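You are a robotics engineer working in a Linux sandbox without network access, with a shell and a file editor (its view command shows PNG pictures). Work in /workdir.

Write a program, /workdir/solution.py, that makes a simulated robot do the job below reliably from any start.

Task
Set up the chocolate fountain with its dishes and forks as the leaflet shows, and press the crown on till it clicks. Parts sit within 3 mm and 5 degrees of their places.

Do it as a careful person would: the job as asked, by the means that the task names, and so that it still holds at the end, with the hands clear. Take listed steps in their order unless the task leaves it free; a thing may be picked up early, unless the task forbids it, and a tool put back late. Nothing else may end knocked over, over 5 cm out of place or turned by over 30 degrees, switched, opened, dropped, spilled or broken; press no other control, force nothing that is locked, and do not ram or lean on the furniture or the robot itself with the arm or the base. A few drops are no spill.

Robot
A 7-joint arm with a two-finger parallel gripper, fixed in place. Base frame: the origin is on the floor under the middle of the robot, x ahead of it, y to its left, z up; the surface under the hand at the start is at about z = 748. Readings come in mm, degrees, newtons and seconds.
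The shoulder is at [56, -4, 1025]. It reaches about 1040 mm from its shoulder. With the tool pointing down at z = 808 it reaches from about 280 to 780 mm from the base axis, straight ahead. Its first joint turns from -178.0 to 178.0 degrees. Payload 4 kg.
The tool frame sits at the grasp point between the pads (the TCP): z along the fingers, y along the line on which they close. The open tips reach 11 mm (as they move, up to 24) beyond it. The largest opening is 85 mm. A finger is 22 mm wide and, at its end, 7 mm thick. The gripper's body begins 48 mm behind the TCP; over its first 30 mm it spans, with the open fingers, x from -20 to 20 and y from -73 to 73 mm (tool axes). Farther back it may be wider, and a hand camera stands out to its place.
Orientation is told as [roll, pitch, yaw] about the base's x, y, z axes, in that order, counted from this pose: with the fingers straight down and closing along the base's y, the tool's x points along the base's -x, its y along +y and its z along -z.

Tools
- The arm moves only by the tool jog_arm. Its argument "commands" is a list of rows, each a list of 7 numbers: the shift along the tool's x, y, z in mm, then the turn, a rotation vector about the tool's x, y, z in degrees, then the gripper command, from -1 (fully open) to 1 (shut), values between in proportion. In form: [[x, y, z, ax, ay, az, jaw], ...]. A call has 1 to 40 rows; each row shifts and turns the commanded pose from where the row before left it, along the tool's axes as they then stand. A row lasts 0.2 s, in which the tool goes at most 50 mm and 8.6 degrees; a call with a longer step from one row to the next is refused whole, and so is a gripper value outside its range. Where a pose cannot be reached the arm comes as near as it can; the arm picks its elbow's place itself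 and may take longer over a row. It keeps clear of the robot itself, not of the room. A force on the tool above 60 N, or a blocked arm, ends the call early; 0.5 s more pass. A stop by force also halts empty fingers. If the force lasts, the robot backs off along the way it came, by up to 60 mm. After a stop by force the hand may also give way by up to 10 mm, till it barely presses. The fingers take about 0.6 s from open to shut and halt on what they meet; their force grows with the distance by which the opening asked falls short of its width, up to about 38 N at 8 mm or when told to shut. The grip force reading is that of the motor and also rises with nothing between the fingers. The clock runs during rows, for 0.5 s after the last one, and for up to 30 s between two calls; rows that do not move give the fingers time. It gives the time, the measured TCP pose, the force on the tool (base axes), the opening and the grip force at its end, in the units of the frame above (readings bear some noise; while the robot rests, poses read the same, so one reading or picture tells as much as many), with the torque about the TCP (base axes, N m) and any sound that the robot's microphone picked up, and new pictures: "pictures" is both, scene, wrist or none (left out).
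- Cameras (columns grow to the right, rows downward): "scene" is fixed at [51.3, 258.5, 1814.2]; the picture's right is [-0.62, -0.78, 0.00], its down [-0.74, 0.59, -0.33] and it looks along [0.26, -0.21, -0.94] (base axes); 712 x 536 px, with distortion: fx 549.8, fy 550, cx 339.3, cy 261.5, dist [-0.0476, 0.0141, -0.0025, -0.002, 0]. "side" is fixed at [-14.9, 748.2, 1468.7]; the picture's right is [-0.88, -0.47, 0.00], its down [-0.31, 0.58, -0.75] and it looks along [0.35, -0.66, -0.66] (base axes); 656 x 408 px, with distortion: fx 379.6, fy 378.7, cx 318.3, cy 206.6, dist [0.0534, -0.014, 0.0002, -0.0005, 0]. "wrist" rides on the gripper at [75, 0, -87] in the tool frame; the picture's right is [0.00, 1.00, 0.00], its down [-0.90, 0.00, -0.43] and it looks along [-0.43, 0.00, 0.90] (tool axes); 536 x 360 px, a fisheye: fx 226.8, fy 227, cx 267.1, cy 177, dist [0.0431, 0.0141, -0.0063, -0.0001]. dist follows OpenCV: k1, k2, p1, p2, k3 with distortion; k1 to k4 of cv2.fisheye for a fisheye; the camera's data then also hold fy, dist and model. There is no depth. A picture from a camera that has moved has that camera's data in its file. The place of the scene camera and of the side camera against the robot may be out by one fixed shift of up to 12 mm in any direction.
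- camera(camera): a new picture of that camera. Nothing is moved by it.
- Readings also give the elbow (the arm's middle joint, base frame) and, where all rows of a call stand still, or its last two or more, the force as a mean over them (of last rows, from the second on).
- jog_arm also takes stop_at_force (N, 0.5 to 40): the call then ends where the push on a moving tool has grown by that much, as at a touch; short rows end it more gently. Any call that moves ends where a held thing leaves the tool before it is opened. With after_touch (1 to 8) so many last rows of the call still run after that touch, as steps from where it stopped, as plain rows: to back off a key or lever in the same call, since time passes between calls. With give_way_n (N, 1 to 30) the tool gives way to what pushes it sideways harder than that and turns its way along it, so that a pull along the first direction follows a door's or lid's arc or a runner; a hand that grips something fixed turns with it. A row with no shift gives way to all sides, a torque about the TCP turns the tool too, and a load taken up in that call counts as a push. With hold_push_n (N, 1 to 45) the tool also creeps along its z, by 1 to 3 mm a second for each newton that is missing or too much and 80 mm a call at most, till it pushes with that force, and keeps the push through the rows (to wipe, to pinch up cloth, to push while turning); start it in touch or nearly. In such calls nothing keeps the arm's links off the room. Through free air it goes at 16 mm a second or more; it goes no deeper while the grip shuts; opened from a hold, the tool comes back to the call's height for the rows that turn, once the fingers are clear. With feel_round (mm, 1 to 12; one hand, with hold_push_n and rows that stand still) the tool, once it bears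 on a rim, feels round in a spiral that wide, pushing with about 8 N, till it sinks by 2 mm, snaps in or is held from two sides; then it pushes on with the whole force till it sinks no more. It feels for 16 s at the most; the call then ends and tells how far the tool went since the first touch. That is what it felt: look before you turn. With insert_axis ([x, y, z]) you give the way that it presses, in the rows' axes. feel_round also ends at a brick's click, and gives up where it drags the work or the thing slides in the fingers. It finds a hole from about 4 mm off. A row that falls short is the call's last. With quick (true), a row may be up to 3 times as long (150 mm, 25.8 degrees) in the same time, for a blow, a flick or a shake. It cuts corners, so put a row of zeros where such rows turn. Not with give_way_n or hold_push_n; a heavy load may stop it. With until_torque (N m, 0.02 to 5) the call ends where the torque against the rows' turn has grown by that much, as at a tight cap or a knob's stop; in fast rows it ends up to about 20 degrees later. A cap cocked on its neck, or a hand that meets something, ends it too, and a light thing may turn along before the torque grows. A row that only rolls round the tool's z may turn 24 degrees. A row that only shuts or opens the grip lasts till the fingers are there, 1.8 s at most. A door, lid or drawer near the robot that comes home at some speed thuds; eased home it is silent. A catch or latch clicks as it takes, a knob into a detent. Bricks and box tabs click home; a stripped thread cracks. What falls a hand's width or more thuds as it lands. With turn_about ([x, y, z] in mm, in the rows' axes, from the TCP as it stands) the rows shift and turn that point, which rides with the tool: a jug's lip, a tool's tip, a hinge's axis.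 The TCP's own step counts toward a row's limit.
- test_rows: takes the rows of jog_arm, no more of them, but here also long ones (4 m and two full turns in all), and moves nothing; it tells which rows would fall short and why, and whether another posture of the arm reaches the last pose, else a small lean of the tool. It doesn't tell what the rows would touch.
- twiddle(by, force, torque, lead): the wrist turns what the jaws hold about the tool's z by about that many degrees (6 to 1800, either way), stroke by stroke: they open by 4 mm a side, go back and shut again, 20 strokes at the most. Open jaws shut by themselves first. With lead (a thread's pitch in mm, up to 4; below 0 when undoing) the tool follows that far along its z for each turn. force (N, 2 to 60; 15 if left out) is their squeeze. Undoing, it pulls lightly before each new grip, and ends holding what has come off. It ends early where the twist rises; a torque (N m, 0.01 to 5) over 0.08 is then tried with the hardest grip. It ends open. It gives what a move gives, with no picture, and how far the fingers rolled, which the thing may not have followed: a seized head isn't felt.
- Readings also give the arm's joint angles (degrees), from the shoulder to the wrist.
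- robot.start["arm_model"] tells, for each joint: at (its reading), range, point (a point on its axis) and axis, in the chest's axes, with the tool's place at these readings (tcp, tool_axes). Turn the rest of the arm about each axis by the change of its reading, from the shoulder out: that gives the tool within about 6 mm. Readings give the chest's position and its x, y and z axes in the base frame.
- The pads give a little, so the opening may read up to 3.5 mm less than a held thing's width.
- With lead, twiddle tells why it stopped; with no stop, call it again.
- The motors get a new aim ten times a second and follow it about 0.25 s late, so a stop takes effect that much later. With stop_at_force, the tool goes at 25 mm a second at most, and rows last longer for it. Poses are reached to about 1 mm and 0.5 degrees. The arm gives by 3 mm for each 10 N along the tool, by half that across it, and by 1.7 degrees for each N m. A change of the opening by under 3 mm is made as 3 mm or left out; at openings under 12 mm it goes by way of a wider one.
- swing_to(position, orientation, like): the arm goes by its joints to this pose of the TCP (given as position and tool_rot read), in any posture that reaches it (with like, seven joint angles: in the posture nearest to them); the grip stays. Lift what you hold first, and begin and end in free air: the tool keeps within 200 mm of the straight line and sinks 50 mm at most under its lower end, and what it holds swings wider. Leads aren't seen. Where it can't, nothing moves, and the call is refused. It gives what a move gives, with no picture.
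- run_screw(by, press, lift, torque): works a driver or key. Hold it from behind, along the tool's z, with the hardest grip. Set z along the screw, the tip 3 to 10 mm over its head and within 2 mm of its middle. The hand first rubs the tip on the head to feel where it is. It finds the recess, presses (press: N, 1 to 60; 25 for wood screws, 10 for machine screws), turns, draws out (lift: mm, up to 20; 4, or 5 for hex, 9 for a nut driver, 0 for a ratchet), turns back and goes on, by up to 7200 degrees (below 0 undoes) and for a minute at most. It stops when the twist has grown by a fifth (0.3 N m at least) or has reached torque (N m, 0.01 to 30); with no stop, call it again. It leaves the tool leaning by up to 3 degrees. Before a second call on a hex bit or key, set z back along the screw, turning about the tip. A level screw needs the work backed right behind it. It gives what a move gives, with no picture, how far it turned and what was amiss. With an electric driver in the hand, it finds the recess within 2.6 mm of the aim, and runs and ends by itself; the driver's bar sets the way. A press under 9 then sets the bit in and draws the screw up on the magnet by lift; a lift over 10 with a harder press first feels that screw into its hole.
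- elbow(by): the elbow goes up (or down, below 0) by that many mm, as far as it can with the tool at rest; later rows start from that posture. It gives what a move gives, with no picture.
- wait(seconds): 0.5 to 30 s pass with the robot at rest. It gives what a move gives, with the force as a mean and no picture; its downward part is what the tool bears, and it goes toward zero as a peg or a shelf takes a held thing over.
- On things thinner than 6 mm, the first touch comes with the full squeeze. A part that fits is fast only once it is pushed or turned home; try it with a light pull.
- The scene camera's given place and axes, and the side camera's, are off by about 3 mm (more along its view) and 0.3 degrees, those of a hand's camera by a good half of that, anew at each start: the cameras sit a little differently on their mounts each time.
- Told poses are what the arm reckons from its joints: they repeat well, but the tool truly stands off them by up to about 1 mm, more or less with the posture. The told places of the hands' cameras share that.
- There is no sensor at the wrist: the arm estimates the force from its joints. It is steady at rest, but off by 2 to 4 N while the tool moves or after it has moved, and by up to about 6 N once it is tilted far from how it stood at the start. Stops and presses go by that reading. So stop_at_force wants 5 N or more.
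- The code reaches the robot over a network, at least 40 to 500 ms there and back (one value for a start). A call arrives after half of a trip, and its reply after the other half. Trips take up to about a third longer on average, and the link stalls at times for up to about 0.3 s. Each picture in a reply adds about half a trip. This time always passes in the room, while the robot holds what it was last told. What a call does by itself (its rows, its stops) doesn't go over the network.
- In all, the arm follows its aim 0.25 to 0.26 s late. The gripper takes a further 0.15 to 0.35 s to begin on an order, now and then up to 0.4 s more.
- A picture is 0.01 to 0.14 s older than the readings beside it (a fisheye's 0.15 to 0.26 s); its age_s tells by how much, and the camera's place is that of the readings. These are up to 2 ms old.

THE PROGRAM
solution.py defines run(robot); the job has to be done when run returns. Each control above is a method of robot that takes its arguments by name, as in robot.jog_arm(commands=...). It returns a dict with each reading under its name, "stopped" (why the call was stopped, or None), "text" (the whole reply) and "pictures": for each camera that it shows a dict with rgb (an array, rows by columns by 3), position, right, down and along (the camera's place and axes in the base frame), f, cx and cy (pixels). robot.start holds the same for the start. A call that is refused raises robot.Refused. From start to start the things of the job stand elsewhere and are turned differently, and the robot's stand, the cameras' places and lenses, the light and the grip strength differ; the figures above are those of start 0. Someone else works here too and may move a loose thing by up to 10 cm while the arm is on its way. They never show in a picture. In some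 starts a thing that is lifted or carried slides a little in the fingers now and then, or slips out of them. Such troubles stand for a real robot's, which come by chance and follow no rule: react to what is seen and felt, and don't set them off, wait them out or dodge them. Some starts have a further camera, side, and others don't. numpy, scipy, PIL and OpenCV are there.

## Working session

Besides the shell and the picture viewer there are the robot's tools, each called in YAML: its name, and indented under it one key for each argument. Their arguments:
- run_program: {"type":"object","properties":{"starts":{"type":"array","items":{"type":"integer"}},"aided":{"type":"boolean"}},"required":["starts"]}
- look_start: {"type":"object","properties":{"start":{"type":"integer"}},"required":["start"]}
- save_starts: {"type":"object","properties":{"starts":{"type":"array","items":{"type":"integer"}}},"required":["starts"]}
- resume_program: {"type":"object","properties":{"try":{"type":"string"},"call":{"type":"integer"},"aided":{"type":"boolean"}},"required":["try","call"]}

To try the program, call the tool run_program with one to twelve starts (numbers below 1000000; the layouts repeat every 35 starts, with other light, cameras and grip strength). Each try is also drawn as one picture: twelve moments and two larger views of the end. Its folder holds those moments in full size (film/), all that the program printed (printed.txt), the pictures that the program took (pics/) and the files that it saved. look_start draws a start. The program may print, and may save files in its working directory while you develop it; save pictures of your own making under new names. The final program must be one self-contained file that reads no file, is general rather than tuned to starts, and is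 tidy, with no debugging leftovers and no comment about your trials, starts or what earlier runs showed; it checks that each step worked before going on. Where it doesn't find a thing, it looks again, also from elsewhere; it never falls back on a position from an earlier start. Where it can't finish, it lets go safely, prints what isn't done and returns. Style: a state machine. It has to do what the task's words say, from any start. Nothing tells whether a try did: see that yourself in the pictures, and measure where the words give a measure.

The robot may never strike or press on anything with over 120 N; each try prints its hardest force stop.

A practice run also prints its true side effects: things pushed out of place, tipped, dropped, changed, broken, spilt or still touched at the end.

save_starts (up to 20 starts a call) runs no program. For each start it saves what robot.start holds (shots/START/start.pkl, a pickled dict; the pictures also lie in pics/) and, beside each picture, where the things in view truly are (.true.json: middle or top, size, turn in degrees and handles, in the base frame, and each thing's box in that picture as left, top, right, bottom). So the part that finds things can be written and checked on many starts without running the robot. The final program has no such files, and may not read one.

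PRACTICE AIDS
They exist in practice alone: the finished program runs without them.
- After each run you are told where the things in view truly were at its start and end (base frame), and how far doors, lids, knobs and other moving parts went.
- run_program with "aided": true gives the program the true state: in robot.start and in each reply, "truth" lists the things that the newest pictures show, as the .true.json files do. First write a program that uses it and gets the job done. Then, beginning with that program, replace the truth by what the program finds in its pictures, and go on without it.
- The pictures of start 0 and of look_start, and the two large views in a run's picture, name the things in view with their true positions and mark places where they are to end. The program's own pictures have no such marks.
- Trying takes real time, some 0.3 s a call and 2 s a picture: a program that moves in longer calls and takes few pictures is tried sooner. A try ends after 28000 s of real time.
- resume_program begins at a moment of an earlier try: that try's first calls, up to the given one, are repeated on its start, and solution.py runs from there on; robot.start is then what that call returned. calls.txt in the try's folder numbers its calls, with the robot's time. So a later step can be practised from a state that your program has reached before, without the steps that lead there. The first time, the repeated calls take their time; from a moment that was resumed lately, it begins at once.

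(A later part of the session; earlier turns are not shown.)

run_program:
  starts: [1023,1024,1025,1026,1027,1028,1029,1030,1031,1032]
  aided: true

```text
start 1023: the program ran to its end; ended at 1757 s after 744 calls; force stops 0; side effects: fount banana on the floor; picture: runs/024_start1023/film.png
truly, at the start (base frame, mm): chocolate fountain base middle [300.0, 354.0, 786.0], turned -45.0 degrees; fountain basin middle [97.0, 643.0, 775.0], turned -43.0 degrees; spiral auger middle [576.0, 206.0, 825.0], turned -46.0 degrees; fountain tower middle [514.0, 270.0, 828.0], turned -46.0 degrees; large fountain tier middle [90.0, 446.0, 776.0], turned -43.0 degrees; middle fountain tier middle [-25.0, 541.0, 775.0], turned -43.0 degrees; small fountain tier middle [217.0, 555.0, 773.0], turned -43.0 degrees; strawberry dish middle [459.0, -8.0, 780.0], turned 136.0 degrees; marshmallow dish middle [367.0, 142.0, 780.0], turned -46.0 degrees; banana dish middle [508.0, -75.0, 774.0], turned 68.0 degrees; fudge dish middle [407.0, 53.0, 780.0], turned -168.0 degrees; blue dipping fork middle [577.0, 68.0, 814.0], turned -46.0 degrees; green dipping fork middle [485.0, 164.0, 814.0], turned -46.0 degrees; orange dipping fork middle [439.0, 211.0, 814.0], turned -46.0 degrees; purple dipping fork middle [531.0, 116.0, 814.0], turned -46.0 degrees; fountain crown middle [639.0, 141.0, 772.0], turned -46.0 degrees
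truly, at the end (base frame, mm): chocolate fountain base middle [300.0, 354.0, 786.0], turned -45.0 degrees; fountain basin middle [329.0, 381.0, 819.0], turned -84.0 degrees; spiral auger middle [328.0, 382.0, 873.0], turned -17.0 degrees; fountain tower middle [330.0, 381.0, 876.0], turned -24.0 degrees; large fountain tier middle [330.0, 382.0, 854.0], turned -74.0 degrees; middle fountain tier middle [329.0, 381.0, 886.0], turned -90.0 degrees; small fountain tier middle [329.0, 382.0, 917.0], turned -101.0 degrees; strawberry dish middle [171.0, 361.0, 776.0], turned -119.0 degrees; marshmallow dish middle [217.0, 316.0, 776.0], turned 6.0 degrees; banana dish middle [537.0, -176.0, 23.0], turned -144.0 degrees; fudge dish middle [308.0, 225.0, 776.0], turned -130.0 degrees; blue dipping fork middle [215.0, 422.0, 816.0], turned 13.0 degrees; green dipping fork middle [267.0, 474.0, 816.0], turned -4.0 degrees; orange dipping fork middle [420.0, 321.0, 816.0], turned -32.0 degrees; purple dipping fork middle [368.0, 269.0, 816.0], turned -23.0 degrees; fountain crown middle [330.0, 381.0, 948.0], turned -16.0 degrees
DROP basin [ 37.9 285.1 103.3] tilt 0.3
The basin has left the fingers.
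DROP small tier [ 42.6 160.5 222.6] tilt 0.2
The small tier has left the fingers.
DROP banana dish [-180.5 -416.6  187.5] tilt 21.0
The banana dish has left the fingers.
Not done: the banana dish is not in place.

start 1024: the program ran to its end; ended at 1387 s after 724 calls; force stops 0; side effects: none; picture: runs/024_start1024/film.png
truly, at the start (base frame, mm): chocolate fountain base middle [300.0, 354.0, 786.0], turned -45.0 degrees; fountain basin middle [105.0, 646.0, 775.0], turned -45.0 degrees; spiral auger middle [583.0, 212.0, 825.0], turned -45.0 degrees; fountain tower middle [519.0, 276.0, 828.0], turned -45.0 degrees; large fountain tier middle [93.0, 449.0, 776.0], turned -45.0 degrees; middle fountain tier middle [-19.0, 546.0, 775.0], turned -45.0 degrees; small fountain tier middle [223.0, 555.0, 773.0], turned -45.0 degrees; strawberry dish middle [468.0, 51.0, 780.0], turned -45.0 degrees; marshmallow dish middle [375.0, 144.0, 780.0], turned -45.0 degrees; banana dish middle [515.0, 4.0, 780.0], turned -45.0 degrees; fudge dish middle [421.0, 98.0, 780.0], turned -45.0 degrees; blue dipping fork middle [585.0, 75.0, 814.0], turned -45.0 degrees; green dipping fork middle [492.0, 168.0, 814.0], turned -45.0 degrees; orange dipping fork middle [445.0, 215.0, 814.0], turned -45.0 degrees; purple dipping fork middle [539.0, 122.0, 814.0], turned -45.0 degrees; fountain crown middle [544.0, -66.0, 760.0], turned 150.0 degrees
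truly, at the end (base frame, mm): chocolate fountain base middle [300.0, 354.0, 786.0], turned -45.0 degrees; fountain basin middle [328.0, 382.0, 819.0], turned -92.0 degrees; spiral auger middle [328.0, 382.0, 873.0], turned -11.0 degrees; fountain tower middle [328.0, 381.0, 876.0], turned -19.0 degrees; large fountain tier middle [328.0, 381.0, 854.0], turned -80.0 degrees; middle fountain tier middle [328.0, 380.0, 886.0], turned -91.0 degrees; small fountain tier middle [286.0, 570.0, 780.0], turned -86.0 degrees; strawberry dish middle [172.0, 361.0, 776.0], turned 45.0 degrees; marshmallow dish middle [217.0, 315.0, 776.0], turned -75.0 degrees; banana dish middle [262.0, 271.0, 776.0], turned 50.0 degrees; fudge dish middle [307.0, 224.0, 776.0], turned 7.0 degrees; blue dipping fork middle [215.0, 421.0, 816.0], turned 14.0 degrees; green dipping fork middle [267.0, 474.0, 816.0], turned 1.0 degrees; orange dipping fork middle [420.0, 321.0, 816.0], turned -32.0 degrees; purple dipping fork middle [368.0, 269.0, 816.0], turned -23.0 degrees; fountain crown middle [544.0, -66.0, 760.0], turned 150.0 degrees
DROP basin [ 49.5 221.8 102.8] tilt 0.3
The basin has left the fingers.
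DROP small tier [ 46.5 197.  159.7] tilt 0.0
The small tier has left the fingers.
DROP banana dish [ -90.4 -277.7   87.5] tilt 0.1
The banana dish has left the fingers.
Not done: the small tier is not in place; the crown is not in place; the crown has not clicked.

start 1025: the program ran to its end; ended at 723 s after 446 calls; force stops 0; side effects: none; picture: runs/024_start1025/film.png
truly, at the start (base frame, mm): chocolate fountain base middle [335.0, 460.0, 786.0], turned -45.0 degrees; fountain basin middle [124.0, 762.0, 775.0], turned -44.0 degrees; spiral auger middle [618.0, 318.0, 825.0], turned -45.0 degrees; fountain tower middle [554.0, 382.0, 828.0], turned -45.0 degrees; large fountain tier middle [116.0, 565.0, 776.0], turned -44.0 degrees; middle fountain tier middle [2.0, 660.0, 775.0], turned -44.0 degrees; small fountain tier middle [243.0, 672.0, 773.0], turned -44.0 degrees; strawberry dish middle [503.0, 157.0, 780.0], turned -45.0 degrees; marshmallow dish middle [393.0, 239.0, 780.0], turned 26.0 degrees; banana dish middle [552.0, 39.0, 775.0], turned 70.0 degrees; fudge dish middle [457.0, 204.0, 780.0], turned -45.0 degrees; blue dipping fork middle [621.0, 181.0, 814.0], turned -45.0 degrees; green dipping fork middle [527.0, 275.0, 814.0], turned -45.0 degrees; orange dipping fork middle [481.0, 321.0, 814.0], turned -45.0 degrees; purple dipping fork middle [574.0, 228.0, 814.0], turned -45.0 degrees; fountain crown middle [682.0, 255.0, 772.0], turned -45.0 degrees
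truly, at the end (base frame, mm): chocolate fountain base middle [335.0, 460.0, 786.0], turned -45.0 degrees; fountain basin middle [362.0, 488.0, 819.0], turned -66.0 degrees; spiral auger middle [363.0, 488.0, 873.0], turned -15.0 degrees; fountain tower middle [478.0, 470.0, 780.0], turned 44.0 degrees; large fountain tier middle [116.0, 565.0, 776.0], turned -44.0 degrees; middle fountain tier middle [2.0, 660.0, 775.0], turned -44.0 degrees; small fountain tier middle [243.0, 672.0, 773.0], turned -44.0 degrees; strawberry dish middle [205.0, 467.0, 776.0], turned 12.0 degrees; marshmallow dish middle [251.0, 421.0, 776.0], turned -19.0 degrees; banana dish middle [297.0, 376.0, 776.0], turned -150.0 degrees; fudge dish middle [343.0, 331.0, 776.0], turned 15.0 degrees; blue dipping fork middle [250.0, 528.0, 816.0], turned 8.0 degrees; green dipping fork middle [302.0, 580.0, 816.0], turned -18.0 degrees; orange dipping fork middle [455.0, 427.0, 816.0], turned -36.0 degrees; purple dipping fork middle [403.0, 375.0, 816.0], turned -22.0 degrees; fountain crown middle [682.0, 255.0, 772.0], turned -45.0 degrees
DROP tower [  51.8 -153.9  207. ] tilt 0.0
The tower has left the fingers.
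The tower cannot be gripped where it lies.
The tower cannot be gripped where it lies.
The tower cannot be gripped where it lies.
The tower cannot be gripped where it lies.
The tower cannot be gripped where it lies.
The tower cannot be gripped where it lies.
DROP green fork [ -33.9 -266.4  141.1] tilt 0.1
The green fork has left the fingers.
Not done: the tower is not in place; the large tier is not in place; the middle tier is not in place; the small tier is not in place; the crown is not in place; the crown has not clicked.

start 1026: the program ran to its end; ended at 1144 s after 620 calls; force stops 0; side effects: none; picture: runs/024_start1026/film.png
truly, at the start (base frame, mm): chocolate fountain base middle [370.0, 495.0, 786.0], turned -45.0 degrees; fountain basin middle [165.0, 799.0, 775.0], turned -45.0 degrees; spiral auger middle [653.0, 354.0, 825.0], turned -45.0 degrees; fountain tower middle [590.0, 417.0, 828.0], turned -45.0 degrees; large fountain tier middle [152.0, 603.0, 776.0], turned -45.0 degrees; middle fountain tier middle [-30.0, 701.0, 771.0], turned -71.0 degrees; small fountain tier middle [283.0, 707.0, 773.0], turned -45.0 degrees; strawberry dish middle [519.0, 173.0, 780.0], turned 144.0 degrees; marshmallow dish middle [445.0, 286.0, 780.0], turned -45.0 degrees; banana dish middle [590.0, 67.0, 768.0], turned 18.0 degrees; fudge dish middle [492.0, 239.0, 780.0], turned -45.0 degrees; blue dipping fork middle [656.0, 217.0, 814.0], turned -45.0 degrees; green dipping fork middle [563.0, 310.0, 814.0], turned -45.0 degrees; orange dipping fork middle [516.0, 357.0, 814.0], turned -45.0 degrees; purple dipping fork middle [609.0, 263.0, 814.0], turned -45.0 degrees; fountain crown middle [717.0, 290.0, 772.0], turned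 -45.0 degrees
truly, at the end (base frame, mm): chocolate fountain base middle [370.0, 495.0, 786.0], turned -45.0 degrees; fountain basin middle [399.0, 524.0, 819.0], turned -68.0 degrees; spiral auger middle [398.0, 523.0, 873.0], turned -14.0 degrees; fountain tower middle [399.0, 523.0, 876.0], turned -66.0 degrees; large fountain tier middle [398.0, 522.0, 854.0], turned -66.0 degrees; middle fountain tier middle [398.0, 523.0, 886.0], turned -118.0 degrees; small fountain tier middle [399.0, 523.0, 917.0], turned -49.0 degrees; strawberry dish middle [242.0, 503.0, 776.0], turned -115.0 degrees; marshmallow dish middle [287.0, 457.0, 776.0], turned -90.0 degrees; banana dish middle [332.0, 412.0, 776.0], turned 93.0 degrees; fudge dish middle [377.0, 365.0, 776.0], turned 21.0 degrees; blue dipping fork middle [286.0, 563.0, 816.0], turned -1.0 degrees; green dipping fork middle [338.0, 615.0, 816.0], turned -9.0 degrees; orange dipping fork middle [491.0, 462.0, 816.0], turned -37.0 degrees; purple dipping fork middle [438.0, 410.0, 816.0], turned -23.0 degrees; fountain crown middle [399.0, 523.0, 948.0], turned -7.0 degrees
DROP auger [  59.9 -301.1  119.2] tilt 0.0
The auger has left the fingers.
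DROP large tier [-100.9  207.   222.2] tilt 0.1
The large tier has left the fingers.
The small tier has left the fingers.
DROP strawberry dish [-117.1 -228.   117.1] tilt 0.2
The strawberry dish has left the fingers.
The fountain is set up.

start 1027: the program ran to its end; ended at 1481 s after 580 calls; force stops 0; side effects: fount tower on the floor; picture: runs/024_start1027/film.png
truly, at the start (base frame, mm): chocolate fountain base middle [300.0, 495.0, 786.0], turned -45.0 degrees; fountain basin middle [98.0, 787.0, 775.0], turned -49.0 degrees; spiral auger middle [583.0, 354.0, 825.0], turned -45.0 degrees; fountain tower middle [272.0, 291.0, 816.0], turned 55.0 degrees; large fountain tier middle [73.0, 592.0, 776.0], turned -49.0 degrees; middle fountain tier middle [-32.0, 696.0, 775.0], turned -49.0 degrees; small fountain tier middle [209.0, 688.0, 773.0], turned -49.0 degrees; strawberry dish middle [468.0, 193.0, 780.0], turned -45.0 degrees; marshmallow dish middle [375.0, 286.0, 780.0], turned -45.0 degrees; banana dish middle [493.0, 73.0, 775.0], turned 28.0 degrees; fudge dish middle [421.0, 239.0, 780.0], turned -45.0 degrees; blue dipping fork middle [585.0, 217.0, 814.0], turned -45.0 degrees; green dipping fork middle [492.0, 310.0, 814.0], turned -45.0 degrees; orange dipping fork middle [445.0, 357.0, 814.0], turned -45.0 degrees; purple dipping fork middle [539.0, 263.0, 814.0], turned -45.0 degrees; fountain crown middle [363.0, 195.0, 760.0], turned -125.0 degrees
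truly, at the end (base frame, mm): chocolate fountain base middle [300.0, 495.0, 786.0], turned -45.0 degrees; fountain basin middle [328.0, 522.0, 819.0], turned -84.0 degrees; spiral auger middle [327.0, 523.0, 873.0], turned -22.0 degrees; fountain tower middle [302.0, 214.0, 18.0], turned 177.0 degrees; large fountain tier middle [73.0, 592.0, 776.0], turned -49.0 degrees; middle fountain tier middle [-32.0, 696.0, 775.0], turned -49.0 degrees; small fountain tier middle [209.0, 688.0, 773.0], turned -49.0 degrees; strawberry dish middle [171.0, 503.0, 776.0], turned 38.0 degrees; marshmallow dish middle [217.0, 457.0, 776.0], turned -99.0 degrees; banana dish middle [261.0, 412.0, 776.0], turned 168.0 degrees; fudge dish middle [307.0, 366.0, 776.0], turned -101.0 degrees; blue dipping fork middle [215.0, 563.0, 816.0], turned 7.0 degrees; green dipping fork middle [267.0, 615.0, 816.0], turned -14.0 degrees; orange dipping fork middle [420.0, 463.0, 816.0], turned -37.0 degrees; purple dipping fork middle [368.0, 410.0, 816.0], turned -23.0 degrees; fountain crown middle [363.0, 195.0, 760.0], turned -125.0 degrees
DROP tower [-176.9 -114.4  209.4] tilt 0.0
The tower has left the fingers.
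DROP fudge dish [-127.5 -234.1   72.8] tilt 0.2
The fudge dish has left the fingers.
Not done: the tower is not in place; the large tier is not in place; the middle tier is not in place; the small tier is not in place; the crown is not in place; the crown has not clicked.

start 1028: the program ran to its end; ended at 976 s after 635 calls; force stops 0; side effects: none; picture: runs/024_start1028/film.png
truly, at the start (base frame, mm): chocolate fountain base middle [229.0, 424.0, 786.0], turned -45.0 degrees; fountain basin middle [24.0, 728.0, 775.0], turned -45.0 degrees; spiral auger middle [512.0, 283.0, 825.0], turned -45.0 degrees; fountain tower middle [448.0, 346.0, 828.0], turned -45.0 degrees; large fountain tier middle [11.0, 532.0, 776.0], turned -45.0 degrees; middle fountain tier middle [-156.0, 633.0, 772.0], turned 36.0 degrees; small fountain tier middle [141.0, 636.0, 773.0], turned -45.0 degrees; strawberry dish middle [257.0, 201.0, 780.0], turned 110.0 degrees; marshmallow dish middle [370.0, 49.0, 774.0], turned -35.0 degrees; banana dish middle [444.0, 75.0, 780.0], turned -45.0 degrees; fudge dish middle [351.0, 168.0, 780.0], turned -45.0 degrees; blue dipping fork middle [515.0, 146.0, 814.0], turned -45.0 degrees; green dipping fork middle [421.0, 239.0, 814.0], turned -45.0 degrees; orange dipping fork middle [375.0, 286.0, 814.0], turned -45.0 degrees; purple dipping fork middle [468.0, 192.0, 814.0], turned -45.0 degrees; fountain crown middle [576.0, 219.0, 772.0], turned -45.0 degrees
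truly, at the end (base frame, mm): chocolate fountain base middle [229.0, 424.0, 786.0], turned -45.0 degrees; fountain basin middle [257.0, 452.0, 819.0], turned -68.0 degrees; spiral auger middle [257.0, 452.0, 873.0], turned -8.0 degrees; fountain tower middle [258.0, 452.0, 876.0], turned -38.0 degrees; large fountain tier middle [258.0, 451.0, 854.0], turned -76.0 degrees; middle fountain tier middle [258.0, 452.0, 886.0], turned -16.0 degrees; small fountain tier middle [258.0, 452.0, 917.0], turned -85.0 degrees; strawberry dish middle [100.0, 431.0, 776.0], turned 170.0 degrees; marshmallow dish middle [146.0, 387.0, 776.0], turned 91.0 degrees; banana dish middle [191.0, 341.0, 776.0], turned 52.0 degrees; fudge dish middle [237.0, 296.0, 776.0], turned -23.0 degrees; blue dipping fork middle [144.0, 492.0, 816.0], turned 22.0 degrees; green dipping fork middle [197.0, 545.0, 816.0], turned 0.0 degrees; orange dipping fork middle [349.0, 392.0, 816.0], turned -37.0 degrees; purple dipping fork middle [297.0, 339.0, 816.0], turned -16.0 degrees; fountain crown middle [258.0, 452.0, 948.0], turned 0.0 degrees
DROP tower [  60.  -210.2  198. ] tilt 0.0
The tower has left the fingers.
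DROP small tier [ 42.9 155.  222.2] tilt 0.3
The small tier has left the fingers.
DROP fudge dish [-134.1 -266.6   72.1] tilt 0.4
The fudge dish has left the fingers.
The fountain is set up.

start 1029: the program ran to its end; ended at 661 s after 401 calls; force stops 0; side effects: none; picture: runs/024_start1029/film.png
truly, at the start (base frame, mm): chocolate fountain base middle [370.0, 424.0, 786.0], turned -45.0 degrees; fountain basin middle [136.0, 737.0, 775.0], turned -41.0 degrees; spiral auger middle [646.0, 276.0, 825.0], turned -45.0 degrees; fountain tower middle [582.0, 339.0, 828.0], turned -45.0 degrees; large fountain tier middle [138.0, 540.0, 776.0], turned -41.0 degrees; middle fountain tier middle [20.0, 629.0, 775.0], turned -41.0 degrees; small fountain tier middle [260.0, 654.0, 773.0], turned -41.0 degrees; strawberry dish middle [533.0, 114.0, 780.0], turned -45.0 degrees; marshmallow dish middle [439.0, 207.0, 780.0], turned -45.0 degrees; banana dish middle [576.0, 44.0, 780.0], turned -151.0 degrees; fudge dish middle [486.0, 160.0, 780.0], turned -45.0 degrees; blue dipping fork middle [650.0, 139.0, 814.0], turned -45.0 degrees; green dipping fork middle [556.0, 232.0, 814.0], turned -45.0 degrees; orange dipping fork middle [509.0, 278.0, 814.0], turned -45.0 degrees; purple dipping fork middle [603.0, 185.0, 814.0], turned -45.0 degrees; fountain crown middle [710.0, 213.0, 772.0], turned -45.0 degrees
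truly, at the end (base frame, mm): chocolate fountain base middle [370.0, 424.0, 786.0], turned -45.0 degrees; fountain basin middle [399.0, 453.0, 819.0], turned -70.0 degrees; spiral auger middle [558.0, 445.0, 770.0], turned -13.0 degrees; fountain tower middle [581.0, 340.0, 828.0], turned -45.0 degrees; large fountain tier middle [138.0, 540.0, 776.0], turned -41.0 degrees; middle fountain tier middle [20.0, 629.0, 775.0], turned -41.0 degrees; small fountain tier middle [260.0, 654.0, 773.0], turned -41.0 degrees; strawberry dish middle [242.0, 432.0, 776.0], turned 69.0 degrees; marshmallow dish middle [287.0, 387.0, 776.0], turned -82.0 degrees; banana dish middle [332.0, 342.0, 776.0], turned -61.0 degrees; fudge dish middle [378.0, 296.0, 776.0], turned 8.0 degrees; blue dipping fork middle [285.0, 492.0, 816.0], turned 8.0 degrees; green dipping fork middle [338.0, 545.0, 816.0], turned -7.0 degrees; orange dipping fork middle [491.0, 392.0, 816.0], turned -29.0 degrees; purple dipping fork middle [438.0, 340.0, 816.0], turned -22.0 degrees; fountain crown middle [709.0, 213.0, 772.0], turned -45.0 degrees
DROP auger [  46.4 -156.   177.3] tilt 0.3
The auger has left the fingers.
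The auger cannot be gripped where it lies.
The auger cannot be gripped where it lies.
The auger cannot be gripped where it lies.
The auger cannot be gripped where it lies.
The auger cannot be gripped where it lies.
The auger cannot be gripped where it lies.
DROP strawberry dish [-100.4 -221.4  116.7] tilt 0.1
The strawberry dish has left the fingers.
Not done: the auger is not in place; the tower is not in place; the large tier is not in place; the middle tier is not in place; the small tier is not in place; the crown is not in place; the crown has not clicked.

start 1030: the program ran to its end; ended at 886 s after 442 calls; force stops 0; side effects: none; picture: runs/024_start1030/film.png
truly, at the start (base frame, mm): chocolate fountain base middle [412.0, 38.0, 786.0], turned -90.0 degrees; fountain basin middle [469.0, 422.0, 775.0], turned -86.0 degrees; spiral auger middle [512.0, -262.0, 825.0], turned -90.0 degrees; fountain tower middle [512.0, -172.0, 828.0], turned -90.0 degrees; large fountain tier middle [330.0, 283.0, 776.0], turned -86.0 degrees; middle fountain tier middle [269.0, 406.0, 775.0], turned 15.0 degrees; small fountain tier middle [497.0, 275.0, 773.0], turned -86.0 degrees; strawberry dish middle [317.0, -295.0, 780.0], turned -90.0 degrees; marshmallow dish middle [248.0, -184.0, 774.0], turned -95.0 degrees; banana dish middle [296.0, -392.0, 780.0], turned -42.0 degrees; fudge dish middle [317.0, -229.0, 780.0], turned -90.0 degrees; blue dipping fork middle [417.0, -361.0, 814.0], turned -90.0 degrees; green dipping fork middle [417.0, -229.0, 814.0], turned -90.0 degrees; orange dipping fork middle [417.0, -163.0, 814.0], turned -90.0 degrees; purple dipping fork middle [417.0, -295.0, 814.0], turned -90.0 degrees; fountain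 crown middle [512.0, -352.0, 772.0], turned -90.0 degrees
truly, at the end (base frame, mm): chocolate fountain base middle [412.0, 38.0, 786.0], turned -90.0 degrees; fountain basin middle [451.0, 38.0, 819.0], turned -150.0 degrees; spiral auger middle [512.0, -262.0, 825.0], turned -90.0 degrees; fountain tower middle [512.0, -172.0, 828.0], turned -90.0 degrees; large fountain tier middle [330.0, 283.0, 776.0], turned -86.0 degrees; middle fountain tier middle [269.0, 406.0, 775.0], turned 15.0 degrees; small fountain tier middle [497.0, 275.0, 773.0], turned -86.0 degrees; strawberry dish middle [327.0, 134.0, 776.0], turned 16.0 degrees; marshmallow dish middle [326.0, 69.0, 776.0], turned -103.0 degrees; banana dish middle [327.0, 5.0, 776.0], turned 59.0 degrees; fudge dish middle [325.0, -58.0, 776.0], turned -52.0 degrees; blue dipping fork middle [400.0, 146.0, 816.0], turned -25.0 degrees; green dipping fork middle [474.0, 146.0, 816.0], turned -37.0 degrees; orange dipping fork middle [474.0, -70.0, 816.0], turned -77.0 degrees; purple dipping fork middle [400.0, -70.0, 816.0], turned -71.0 degrees; fountain crown middle [512.0, -352.0, 772.0], turned -90.0 degrees
DROP basin [ 17.3 382.7 102.4] tilt 0.0
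The basin has left the fingers.
The auger cannot be gripped where it lies.
The auger cannot be gripped where it lies.
The auger cannot be gripped where it lies.
The auger cannot be gripped where it lies.
The auger cannot be gripped where it lies.
The auger cannot be gripped where it lies.
DROP banana dish [-155.8 -429.1  147.4] tilt 0.1
The banana dish has left the fingers.
Not done: the auger is not in place; the tower is not in place; the large tier is not in place; the middle tier is not in place; the small tier is not in place; the crown is not in place; the crown has not clicked.

start 1031: the program ran to its end; ended at 1296 s after 726 calls; force stops 0; side effects: none; picture: runs/024_start1031/film.png
truly, at the start (base frame, mm): chocolate fountain base middle [194.0, 460.0, 786.0], turned -45.0 degrees; fountain basin middle [-12.0, 764.0, 775.0], turned -45.0 degrees; spiral auger middle [476.0, 318.0, 825.0], turned -45.0 degrees; fountain tower middle [413.0, 382.0, 828.0], turned -45.0 degrees; large fountain tier middle [-24.0, 567.0, 776.0], turned -45.0 degrees; middle fountain tier middle [-140.0, 624.0, 775.0], turned 46.0 degrees; small fountain tier middle [106.0, 672.0, 773.0], turned -45.0 degrees; strawberry dish middle [407.0, 78.0, 780.0], turned 4.0 degrees; marshmallow dish middle [269.0, 250.0, 780.0], turned -45.0 degrees; banana dish middle [311.0, 106.0, 774.0], turned -7.0 degrees; fudge dish middle [315.0, 204.0, 780.0], turned -45.0 degrees; blue dipping fork middle [479.0, 181.0, 814.0], turned -45.0 degrees; green dipping fork middle [386.0, 275.0, 814.0], turned -45.0 degrees; orange dipping fork middle [339.0, 321.0, 814.0], turned -45.0 degrees; purple dipping fork middle [433.0, 228.0, 814.0], turned -45.0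 degrees; fountain crown middle [540.0, 255.0, 772.0], turned -45.0 degrees
truly, at the end (base frame, mm): chocolate fountain base middle [194.0, 460.0, 786.0], turned -45.0 degrees; fountain basin middle [222.0, 489.0, 819.0], turned -69.0 degrees; spiral auger middle [222.0, 488.0, 873.0], turned 5.0 degrees; fountain tower middle [222.0, 488.0, 876.0], turned -16.0 degrees; large fountain tier middle [221.0, 488.0, 854.0], turned -70.0 degrees; middle fountain tier middle [221.0, 489.0, 886.0], turned 15.0 degrees; small fountain tier middle [221.0, 489.0, 917.0], turned -55.0 degrees; strawberry dish middle [64.0, 467.0, 776.0], turned 94.0 degrees; marshmallow dish middle [111.0, 422.0, 776.0], turned 22.0 degrees; banana dish middle [155.0, 376.0, 776.0], turned 132.0 degrees; fudge dish middle [201.0, 331.0, 776.0], turned 85.0 degrees; blue dipping fork middle [109.0, 527.0, 816.0], turned 1.0 degrees; green dipping fork middle [161.0, 580.0, 816.0], turned 0.0 degrees; orange dipping fork middle [314.0, 427.0, 816.0], turned -38.0 degrees; purple dipping fork middle [261.0, 375.0, 816.0], turned -16.0 degrees; fountain crown middle [222.0, 488.0, 948.0], turned 9.0 degrees
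DROP auger [  54.9 -159.1  177.5] tilt 0.2
The auger has left the fingers.
The fingers missed the auger.
The fingers missed the auger.
The large tier has left the fingers.
The large tier has left the fingers.
DROP small tier [ 45.1 183.4 222.5] tilt 0.2
The small tier has left the fingers.
DROP fudge dish [-128.1 -244.7   72. ] tilt 0.5
The fudge dish has left the fingers.
The fountain is set up.

start 1032: the program ran to its end; ended at 1129 s after 655 calls; force stops 0; side effects: none; picture: runs/024_start1032/film.png
truly, at the start (base frame, mm): chocolate fountain base middle [264.0, 530.0, 786.0], turned -45.0 degrees; fountain basin middle [59.0, 834.0, 775.0], turned -45.0 degrees; spiral auger middle [547.0, 389.0, 825.0], turned -45.0 degrees; fountain tower middle [483.0, 453.0, 828.0], turned -45.0 degrees; large fountain tier middle [46.0, 638.0, 776.0], turned -45.0 degrees; middle fountain tier middle [-142.0, 744.0, 770.0], turned 160.0 degrees; small fountain tier middle [176.0, 743.0, 773.0], turned -45.0 degrees; strawberry dish middle [368.0, 191.0, 774.0], turned -61.0 degrees; marshmallow dish middle [295.0, 302.0, 780.0], turned -77.0 degrees; banana dish middle [512.0, 104.0, 771.0], turned 47.0 degrees; fudge dish middle [386.0, 275.0, 780.0], turned -45.0 degrees; blue dipping fork middle [550.0, 252.0, 814.0], turned -45.0 degrees; green dipping fork middle [457.0, 345.0, 814.0], turned -45.0 degrees; orange dipping fork middle [410.0, 392.0, 814.0], turned -45.0 degrees; purple dipping fork middle [503.0, 299.0, 814.0], turned -45.0 degrees; fountain crown middle [611.0, 326.0, 772.0], turned -45.0 degrees
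truly, at the end (base frame, mm): chocolate fountain base middle [264.0, 530.0, 786.0], turned -45.0 degrees; fountain basin middle [294.0, 559.0, 819.0], turned -68.0 degrees; spiral auger middle [293.0, 559.0, 873.0], turned -15.0 degrees; fountain tower middle [294.0, 559.0, 876.0], turned -52.0 degrees; large fountain tier middle [294.0, 559.0, 854.0], turned -75.0 degrees; middle fountain tier middle [294.0, 559.0, 886.0], turned 122.0 degrees; small fountain tier middle [294.0, 559.0, 917.0], turned -60.0 degrees; strawberry dish middle [136.0, 539.0, 776.0], turned -4.0 degrees; marshmallow dish middle [181.0, 492.0, 776.0], turned -32.0 degrees; banana dish middle [227.0, 448.0, 776.0], turned 160.0 degrees; fudge dish middle [272.0, 402.0, 776.0], turned -23.0 degrees; blue dipping fork middle [179.0, 598.0, 816.0], turned -2.0 degrees; green dipping fork middle [231.0, 651.0, 816.0], turned 15.0 degrees; orange dipping fork middle [385.0, 498.0, 816.0], turned -30.0 degrees; purple dipping fork middle [332.0, 446.0, 816.0], turned -22.0 degrees; fountain crown middle [294.0, 559.0, 948.0], turned 1.0 degrees
DROP tower [  59.1 -210.6  159.6] tilt 0.0
The tower has left the fingers.
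DROP middle tier [-143.7  375.9  219. ] tilt 7.9
The middle tier has left the fingers.
DROP green fork [ -36.4 -267.9  245.1] tilt 0.4
The green fork has left the fingers.
The fountain is set up.
```

```bash
cd /workdir; sed -n '1,/LEAVE_PART auger/p' runs/024_start1030/trace.txt | grep -v "^  view\|elbow" | cut -c1-170 | sed -n '5,24p;48,75p'
```

```text
  tray True 0.66 [450.9  37.6 748.1] -0.0 ERR [-1.1 -0.4  0.1]
  mount [0.46, -0.6, -0.06, -0.09, 0.12, 0.01]
FIND_TRAY  -> SURVEY t=22 call 9 cpu 1 J3 -24.8
  tray True 0.68 [452.   37.6 748.3] 0.0 ERR [ 0.  -0.4  0.3]
  search basin 0.59 [ 18.  383.8  13.9] tilt 0.0 ERR [ 0.8 -0.6  1.9] truetilt 0
  search large tier 0.58 [-121.8  244.5   13.4] tilt 0.0 ERR [ 0.  -0.9  1.9] truetilt 0
  search middle tier 0.50 [-183.4  368.1   12.2] tilt 0.0 ERR [-0.6 -0.4  0. ] truetilt 0
  search small tier 0.54 [ 44.7 237.1  13.1] tilt 0.0 ERR [-0.4 -0.2  1.3] truetilt 0
  search tower 0.56 [  59.5 -210.    12.9] tilt 0.0 ERR [-0.3 -0.4  0.9] truetilt 0
  search fudge dish 0.44 [-137.6 -267.    11.8] tilt 0.0 ERR [-2.4 -0.4  0.1] truetilt 0
  search banana dish 0.57 [-156.7 -430.    13.5] tilt 0.0 ERR [-0.4 -0.5  1.8] truetilt 0
  search marshmallow dish 0.49 [-199.1 -222.     9.1] tilt 17.7 ERR [-1.1 -0.3  2.5] truetilt 21
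  search strawberry dish 0.54 [-137.1 -329.9   12.4] tilt 4.8 ERR [-1.   1.2  0.7] truetilt 0
  search green fork 0.55 [ -35.6 -267.    16.3] tilt 0.0 ERR [-0.4 -0.4  1.3] truetilt 0
  search blue fork 0.64 [ -35.8 -399.1   16.3] tilt 0.0 ERR [-0.6 -0.5  1.3] truetilt 0
  search orange fork 0.66 [ -35.3 -200.8   16.4] tilt 0.0 ERR [-0.2 -0.3  1.4] truetilt 0
  search purple fork 0.48 [ -35.5 -332.8   18.2] tilt 0.0 ERR [-0.3 -0.2  3.2] truetilt 0
  search crown 0.59 [  59.5 -390.    13. ] tilt 0.0 ERR [-0.2 -0.3  1. ] truetilt 0
  search auger 0.49 [ -67.3 -498.7    2.3] tilt 2.6 ERR [-124.1 -198.4   -9.8] truetilt 0
SURVEY  -> NEXT_PART t=52 call 27 cpu 49 J3 28.2
  held 0.57 foot change [ 0.3 -0.5  0.4] swing 0.2 ERR [ 0.1 -0.1 -1.1] truetilt 0
  tray True 0.59 [450.9  37.6 748.2] 0.1 ERR [-1.1 -0.5  0.2]
CARRY basin -> INSERT t=186 call 79 cpu 62 J3 44.7
  jog 80 {'stop_at_force': 8} [ -8.3   2.2 115.7] tilt 150.4 F [-0.7, -1.3, 0.4] w 51.1  
  held 0.58 foot change [ 0.2  0.4 -0.1] swing 0.2 ERR [ 0.4 -0.4 -0.1] truetilt 0
  tray True 0.60 [451.   38.1 748.4] 0.1 ERR [-1.   0.1  0.4]
  jog 83 {'stop_at_force': 8} [-7.2  1.4 85.7] tilt 150.3 F [0.9, 1.3, 0.6] w 51.1 stopped in row 8: the force on the tool changed by as much a 
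INSERT basin -> CHECK t=198 call 85 cpu 62 J3 57.6
  tray True 0.68 [451.7  37.7 748. ] 0.0 ERR [-0.3 -0.3 -0. ]
  measure 0.55 [52. 58.] [-1.3 -0.8 57.5] tilt 0.0 ERR [-0.6 -1.1  1.5] truetilt 0
  seated basin 0.55 [-1.3 -0.8 57.1] tilt 0.0 ERR [-0.6 -1.1  1.1] truetilt 0
CHECK basin -> NEXT_PART t=209 call 93 cpu 62 J3 36.4
NEXT_PART auger -> FIND_PART t=209 call 93 cpu 62 J3 36.4
  measure 0.24 [ 8. 22.] [ -79.2 -498.5    5.1] tilt 10.8 ERR [-128.9 -192.7   -8. ] truetilt 0
  search auger 0.31 [  36.7 -499.    -1.5] tilt 2.8 ERR [ -21.9 -202.   -13.6] truetilt 0
  search auger 0.43 [ -54.5 -499.    12.8] tilt 88.6 ERR [ -49.8 -197.1  -62.7] truetilt 0
  search auger 0.35 [ -96.  -499.2   13.1] tilt 77.9 ERR [ -92.6 -198.2  -50.2] truetilt 0
FIND_PART auger -> FIND_PART t=236 call 108 cpu 75 J3 5.8
  measure 0.24 [16. 25.] [ -55.7 -497.4   11.8] tilt 89.0 ERR [ -51.  -195.7  -64.1] truetilt 0
  search auger 0.28 [  43.8 -498.     0.3] tilt 1.3 ERR [ -16.9 -199.7  -11.7] truetilt 0
  search auger 0.44 [  55.2 -497.5   11.7] tilt 88.2 ERR [ -70.  -195.9  -63.3] truetilt 0
  search auger 0.35 [ -96.1 -496.1   40.5] tilt 103.6 ERR [ -93.1 -195.8  -51.8] truetilt 0
FIND_PART auger -> FIND_PART t=266 call 121 cpu 89 J3 -14.2
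  measure 0.39 [18. 46.] [  49.6 -493.8   12.6] tilt 89.1 ERR [ -75.6 -194.1  -63.4] truetilt 0
FIND_PART auger -> TAKE t=289 call 127 cpu 89 J3 23.1
  plan None None
## The auger cannot be gripped where it lies.
TAKE auger -> FIND_PART t=289 call 127 cpu 92 J3 23.1
```

```bash
cd /workdir && wc -l src/*.py && cat mk.sh && cat src/p4_plan.py
```

```text
  122 src/p0_head.py
  164 src/p1_arm.py
  267 src/p2_shapes.py
  472 src/p3_vision.py
  250 src/p4_plan.py
  484 src/p5_job.py
 1759 total
#!/bin/bash
cd /workdir; cat src/p[0-9]_*.py > solution.py; for f in "$@"; do cat dev/$f.py >> solution.py; done; python -m py_compile solution.py && echo built

# ---------------------------------------------------------------- what is where

class Table:
    """What is known of the things on the table."""

    # Boxes that the hand stays out of: beyond the table's ends, where chairs stand, and round the leaflet.
    KEEP_OUT = (((-135, 530, -50), (900, 900, 250)), ((-135, -900, -50), (900, -530, 250)),
                ((200, -260, 0), (600, 260, 240)))

    def __init__(self):
        self.frame = None  # the tray's pose as first seen, in which KEEP_OUT is given
        self.tray = None
        self.loose = {}    # part: its pose where it was last seen
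        self.placed = {}   # part: its pose in the tray's frame
        self.stands = {}   # part: the pose of the tube or peg that it came on
        self.spots = {}    # part: a flat place where it was seen standing
        self.misses = []   # (part, pose) for each close look that did not show the part

    def note(self, part, pose):
        self.loose[part] = pose
        if pose.tilt < 1 and not self.over_tray(pose.origin, part.shape.radius):
            if part.stand:
                self.stands[part] = pose
            else:
                self.spots.setdefault(part, pose.origin)

    def over_tray(self, point, margin=0.0):
        x, y, _ = self.tray.local(point)
        low, high = TRAY.CORNERS.min(0) - margin, TRAY.CORNERS.max(0) + margin
        return low[0] < x < high[0] and low[1] < y < high[1]

    def seat(self, part):
        """Where the part is to end; a part that goes onto another is centred on that one."""
        place = np.array(part.seat, float)
        carrier = PART_NAMED.get(part.centred_on)
        if carrier in self.placed:
            place[:2] = self.placed[carrier].world([0, 0, carrier.shape.height])[:2]
        return Pose(self.tray.world(place))

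    def assembled(self, without=None):
        return [(part.shape, self.tray.carrying(pose)) for part, pose in self.placed.items() if part is not without]

    def solids(self, without=None):
        return ([(shape, self.tray.carrying(Pose(place))) for shape, place in TRAY.members if shape is not TRAY.RECESS]
                + self.assembled(without) + [(part.stand, pose) for part, pose in self.stands.items()]
                + [(part.shape, pose) for part, pose in self.loose.items() if part is not without])

    def clearance(self, points, without=None):
        """How near the points come to any known thing."""
        low, high, nearest = points.min(0), points.max(0), float(RoundShape.MARGIN)
        for shape, pose in self.solids(without):
            middle = pose.world(shape.middle)
            if np.linalg.norm(middle - np.clip(middle, low, high)) < np.hypot(shape.radius, shape.height / 2) + nearest:
                nearest = min(nearest, shape.distance(pose.local(points)))
        local = self.frame.local(points)
        return min(nearest, *(np.linalg.norm(local - np.clip(local, *box), axis=1).min() for box in self.KEEP_OUT))

    def possible(self, part, pose):
        """Whether the part could be lying there: over the table, on something, and not inside another thing."""
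        lowest = pose.world(part.shape.hull)[:, 2].min() - TABLE_Z
        middle = pose.world(part.shape.middle)
        x, y, _ = self.frame.local(middle)
        if abs(y) > 520 or x < -265 or (x > 135 and abs(y) < 240):
            return False
        least = 4 if self.over_tray(middle, -part.shape.radius) and not part.shape.slender else -6
        if not least < lowest < (205 if self.over_tray(middle) else 45):
            return False
        for shape, other in self.solids(part):
            if shape is part.stand or other.tilt > 45 or pose.tilt > 45 or lowest > 30:
                continue
            if (flat_distance(middle, other.world(shape.middle)) < 0.65 * (shape.radius + part.shape.radius)
                    and middle[2] < other.origin[2] + shape.height - 5):
                return False
        return True

    def doubts(self, part, pose):
        """How often the part has been looked for there in vain."""
        return sum(1 for missed, where in self.misses if missed is part and np.linalg.norm(where.origin - pose.origin) < 15)

    def credit(self, part, pose):
        """From 0 to 1: how credible the pose is."""
        return self.possible(part, pose) * 0.8 ** self.doubts(part, pose)


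# ---------------------------------------------------------------- planning

@dataclass
class Plan:
    """How a part is taken, and the pose in which it is set down for a new grip, unless it goes to its seat."""
    lean: float
    spin: float
    opening: float
    rest: Pose = None


def tool_for(pose, spin, hold):
    """The tool's pose when the held part is in `pose`, with the hand turned by `spin` about the part's axis."""
    turn = pose.turn @ rotation([0, 0, spin]) @ hold.turn.T
    return Pose(pose.origin - turn @ hold.origin, turn)


def way_up(tool):
    """Upward, but along the pads' faces."""
    closing = tool.turn[:, 1]
    return unit(UP - closing * closing[2])


class Planner:
    """Chooses poses of the hand that the arm reaches and that keep clear of the things."""

    SPINS = np.arange(-180, 180, 7.5)
    VIEW_CHANGES = sorted(product(range(0, 200, 20), (0, -10, 10, -20, 20, -35, 30), (0, -30, 30, -60, 60)),
                          key=lambda change: change[0] + 0.5 * abs(change[1]) + abs(change[2]))

    def __init__(self, model, table):
        self.model, self.table = model, table

    def awkwardness(self, tool):
        _, lean, roll = hand_angles(tool.turn)
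        twist = self.model.twist(tool)
        if abs(twist) > 150 or abs(roll) > 35 or abs(lean) > 68:
            return np.inf
        return (twist / 70) ** 2 + (roll / 20) ** 2 + (max(abs(lean) - 35, 0) / 15) ** 2

    def tightness(self, part, tool, opening, floor, rise):
        """The cost of going down to the tool's pose with the fingers at this opening, and up again."""
        up = way_up(tool)
        opened, shut = (tool.world(hand_points(width)) for width in (opening, part.grip_width))
        if min(opened[:, 2].min(), shut[:, 2].min()) < floor + 0.5:
            return np.inf
        room = self.table.clearance(np.vstack([shut] + [opened + up * step for step in (0, 12, 25, 45, 70, 100)]), part)
        if room < 1.5 or not self.model.reaches(tool, tool.shifted(up * rise)):
            return np.inf
        return (max(14 - room, 0) / 5) ** 2

    @staticmethod
    def cheapest(options, extra_cost):
        """The (cost, option) that is cheapest once its extra cost, which is slow to reckon, is added."""
        best = (np.inf, None)
        for cost, option in sorted(options, key=lambda item: item[0]):
            if cost >= best[0]:
                break
            best = min(best, (cost + extra_cost(option), option), key=lambda item: item[0])
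        return best

    def release_opening(self, part):
        return part.grip_width + 10

    def placing(self, part, hold, rest=None):
        """The cost of putting the part, so held, on its seat or down in the rest pose, and the hand's spin for it."""
        target = rest or self.table.seat(part)
        floor = TABLE_Z + TRAY.TOP if rest is None else rest.world(part.shape.hull)[:, 2].min() - 1
        rise = max(part.entry - part.seat[2] + 20, 70) if rest is None else 70
        return self.cheapest(
            [(self.awkwardness(tool_for(target, spin, hold)), spin) for spin in self.SPINS],
            lambda spin: self.tightness(part, tool_for(target, spin, hold), self.release_opening(part), floor, rise))

    def rests(self, part, lying):
        """Poses of the part at the free spots, upright or on its side."""
        shape, poses = part.shape, []
        for owner, spot in self.table.spots.items():
            if not lying and owner.shape.radius >= shape.radius:
                poses.append(Pose(spot))
            elif lying and owner.shape.radius >= 60:
                bearing = self.model.bearing(spot)
                poses += [shape.resting(spot - 35 * heading(bearing), spot[2], 90, bearing + turn) for turn in (-90, 90)]
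        return [pose for pose in poses
                if self.table.clearance(pose.world(np.vstack([shape.hull, shape.middle])), part) > 12]

    def best_rest(self, part, hold, lying):
        """The cost, the spin and the pose for setting the part down, so held, where it can be gripped anew."""
        ways, next_hold = [(np.inf, None, None)], part.hold(55 if lying else part.leans[0])
        for rest in self.rests(part, lying):
            cost, spin = self.placing(part, hold, rest)
            if cost < min(way[0] for way in ways):
                ways.append((cost + self.placing(part, next_hold, rest)[0], spin, rest))
        return min(ways, key=lambda way: way[0])

    def delivery(self, part, lean):
        """The cost of going on with the part held at this lean, and the pose in which it is set down, if any."""
        best, least, most = part.leans
        hold, ways = part.hold(lean), [(np.inf, None)]
        if least <= lean <= most:
            ways.append((((lean - best) / 15) ** 2 + self.placing(part, hold)[0], None))
        tilt = self.table.loose[part].tilt
        for lying, detour, helps in ((False, 12, tilt > 1 and not part.stand), (True, 40, tilt > 45 and part.shape.tips)):
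            if helps and min(way[0] for way in ways) > detour:
                cost, _, rest = self.best_rest(part, hold, lying)
                ways.append((detour + cost, rest))
        return min(ways, key=lambda way: way[0])

    def taking(self, part, avoided):
        """The best plan for the part where it lies, unlike those to be avoided; None if there is none."""
        pose, deliveries, options = self.table.loose[part], {}, []
        floor = pose.world(part.shape.hull)[:, 2].min() - 1
        most = 65 if pose.tilt < 45 else 120
        for lean, spin in product(range(-most, most + 1, 5), self.SPINS):
            cost = self.awkwardness(tool_for(pose, spin, part.hold(lean))) + min(((lean - part.leans[0]) / 15) ** 2, 12)
            cost += sum(6 for plan in avoided if abs(wrapped(plan.spin - spin)) < 20)
            options += [(cost + (8 - margin) / 3, Plan(lean, spin, min(part.grip_width + 2 * margin, 85)))
                        for margin in (8, 4.5)]

        def extra_cost(plan):
            tool = tool_for(pose, plan.spin, part.hold(plan.lean))
            cost = self.tightness(part, tool, plan.opening, floor, 110)
            if cost == np.inf:
                return cost
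            if plan.lean not in deliveries:
                deliveries[plan.lean] = self.delivery(part, plan.lean)
            onward, plan.rest = deliveries[plan.lean]
            return cost + onward - min(((plan.lean - part.leans[0]) / 15) ** 2, 12)

        return self.cheapest(options, extra_cost)[1]

    def viewpoint(self, target, distance, side=0.0, twist=0.0, lean=15.0):
        """A tool pose that has the target near the picture's middle, `side` degrees to its right."""
        hand = hand_points(85)
        sight = unit(np.array([-0.36, np.tan(np.radians(side)), 0.93]))
        for farther, tilted, turned in self.VIEW_CHANGES:
            turn = hand_axes(self.model.bearing(target) + twist + turned, lean + tilted)
            tool = Pose(target - turn @ ((distance + farther) * sight + CAMERA_IN_TOOL), turn)
            points = tool.world(hand)
            if points[:, 2].min() > TABLE_Z + 75 and self.table.clearance(points) > 20 and self.model.wrist_bent(tool):
                return tool
        return None

    def raised(self, pose, height):
        """The pose taken up to the height, and toward the middle of the arm's reach if need be."""
        if height <= pose.origin[2]:
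            return pose
        inward = np.sign(500 - self.model.radius(pose.origin)) * heading(self.model.bearing(pose.origin))
        choices = (pose.at_height(height).shifted(step * inward) for step in range(0, 200, 15))
        return next((choice for choice in choices if self.model.reaches(choice)), pose.at_height(height))

    def route(self, start, end, points, lowest, easy):
        """The way up and round the column, and the way down to the end.

        The points (tool frame) go clear of things and above `lowest`; an easy way also keeps the wrist bent.
        """
        for height in min(start.origin[2], end.origin[2]) + np.arange(0, 330, 15):
            first, last = self.raised(start, height), self.raised(end, height)
            arc = [first, *self.model.arc(first, last)]
            swept = np.vstack([pose.world(points) for pose in arc])
            if swept[:, 2].min() < lowest or self.table.clearance(swept) < 18:
                continue
            if not easy or height > TABLE_Z + 300 or all(self.model.wrist_bent(pose) for pose in arc[::2]):
                break
        up, down = ([self.raised(pose, level) for level in np.arange(pose.origin[2], height, 39)] for pose in (start, end))
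        return up[1:] + arc, down[::-1]
```

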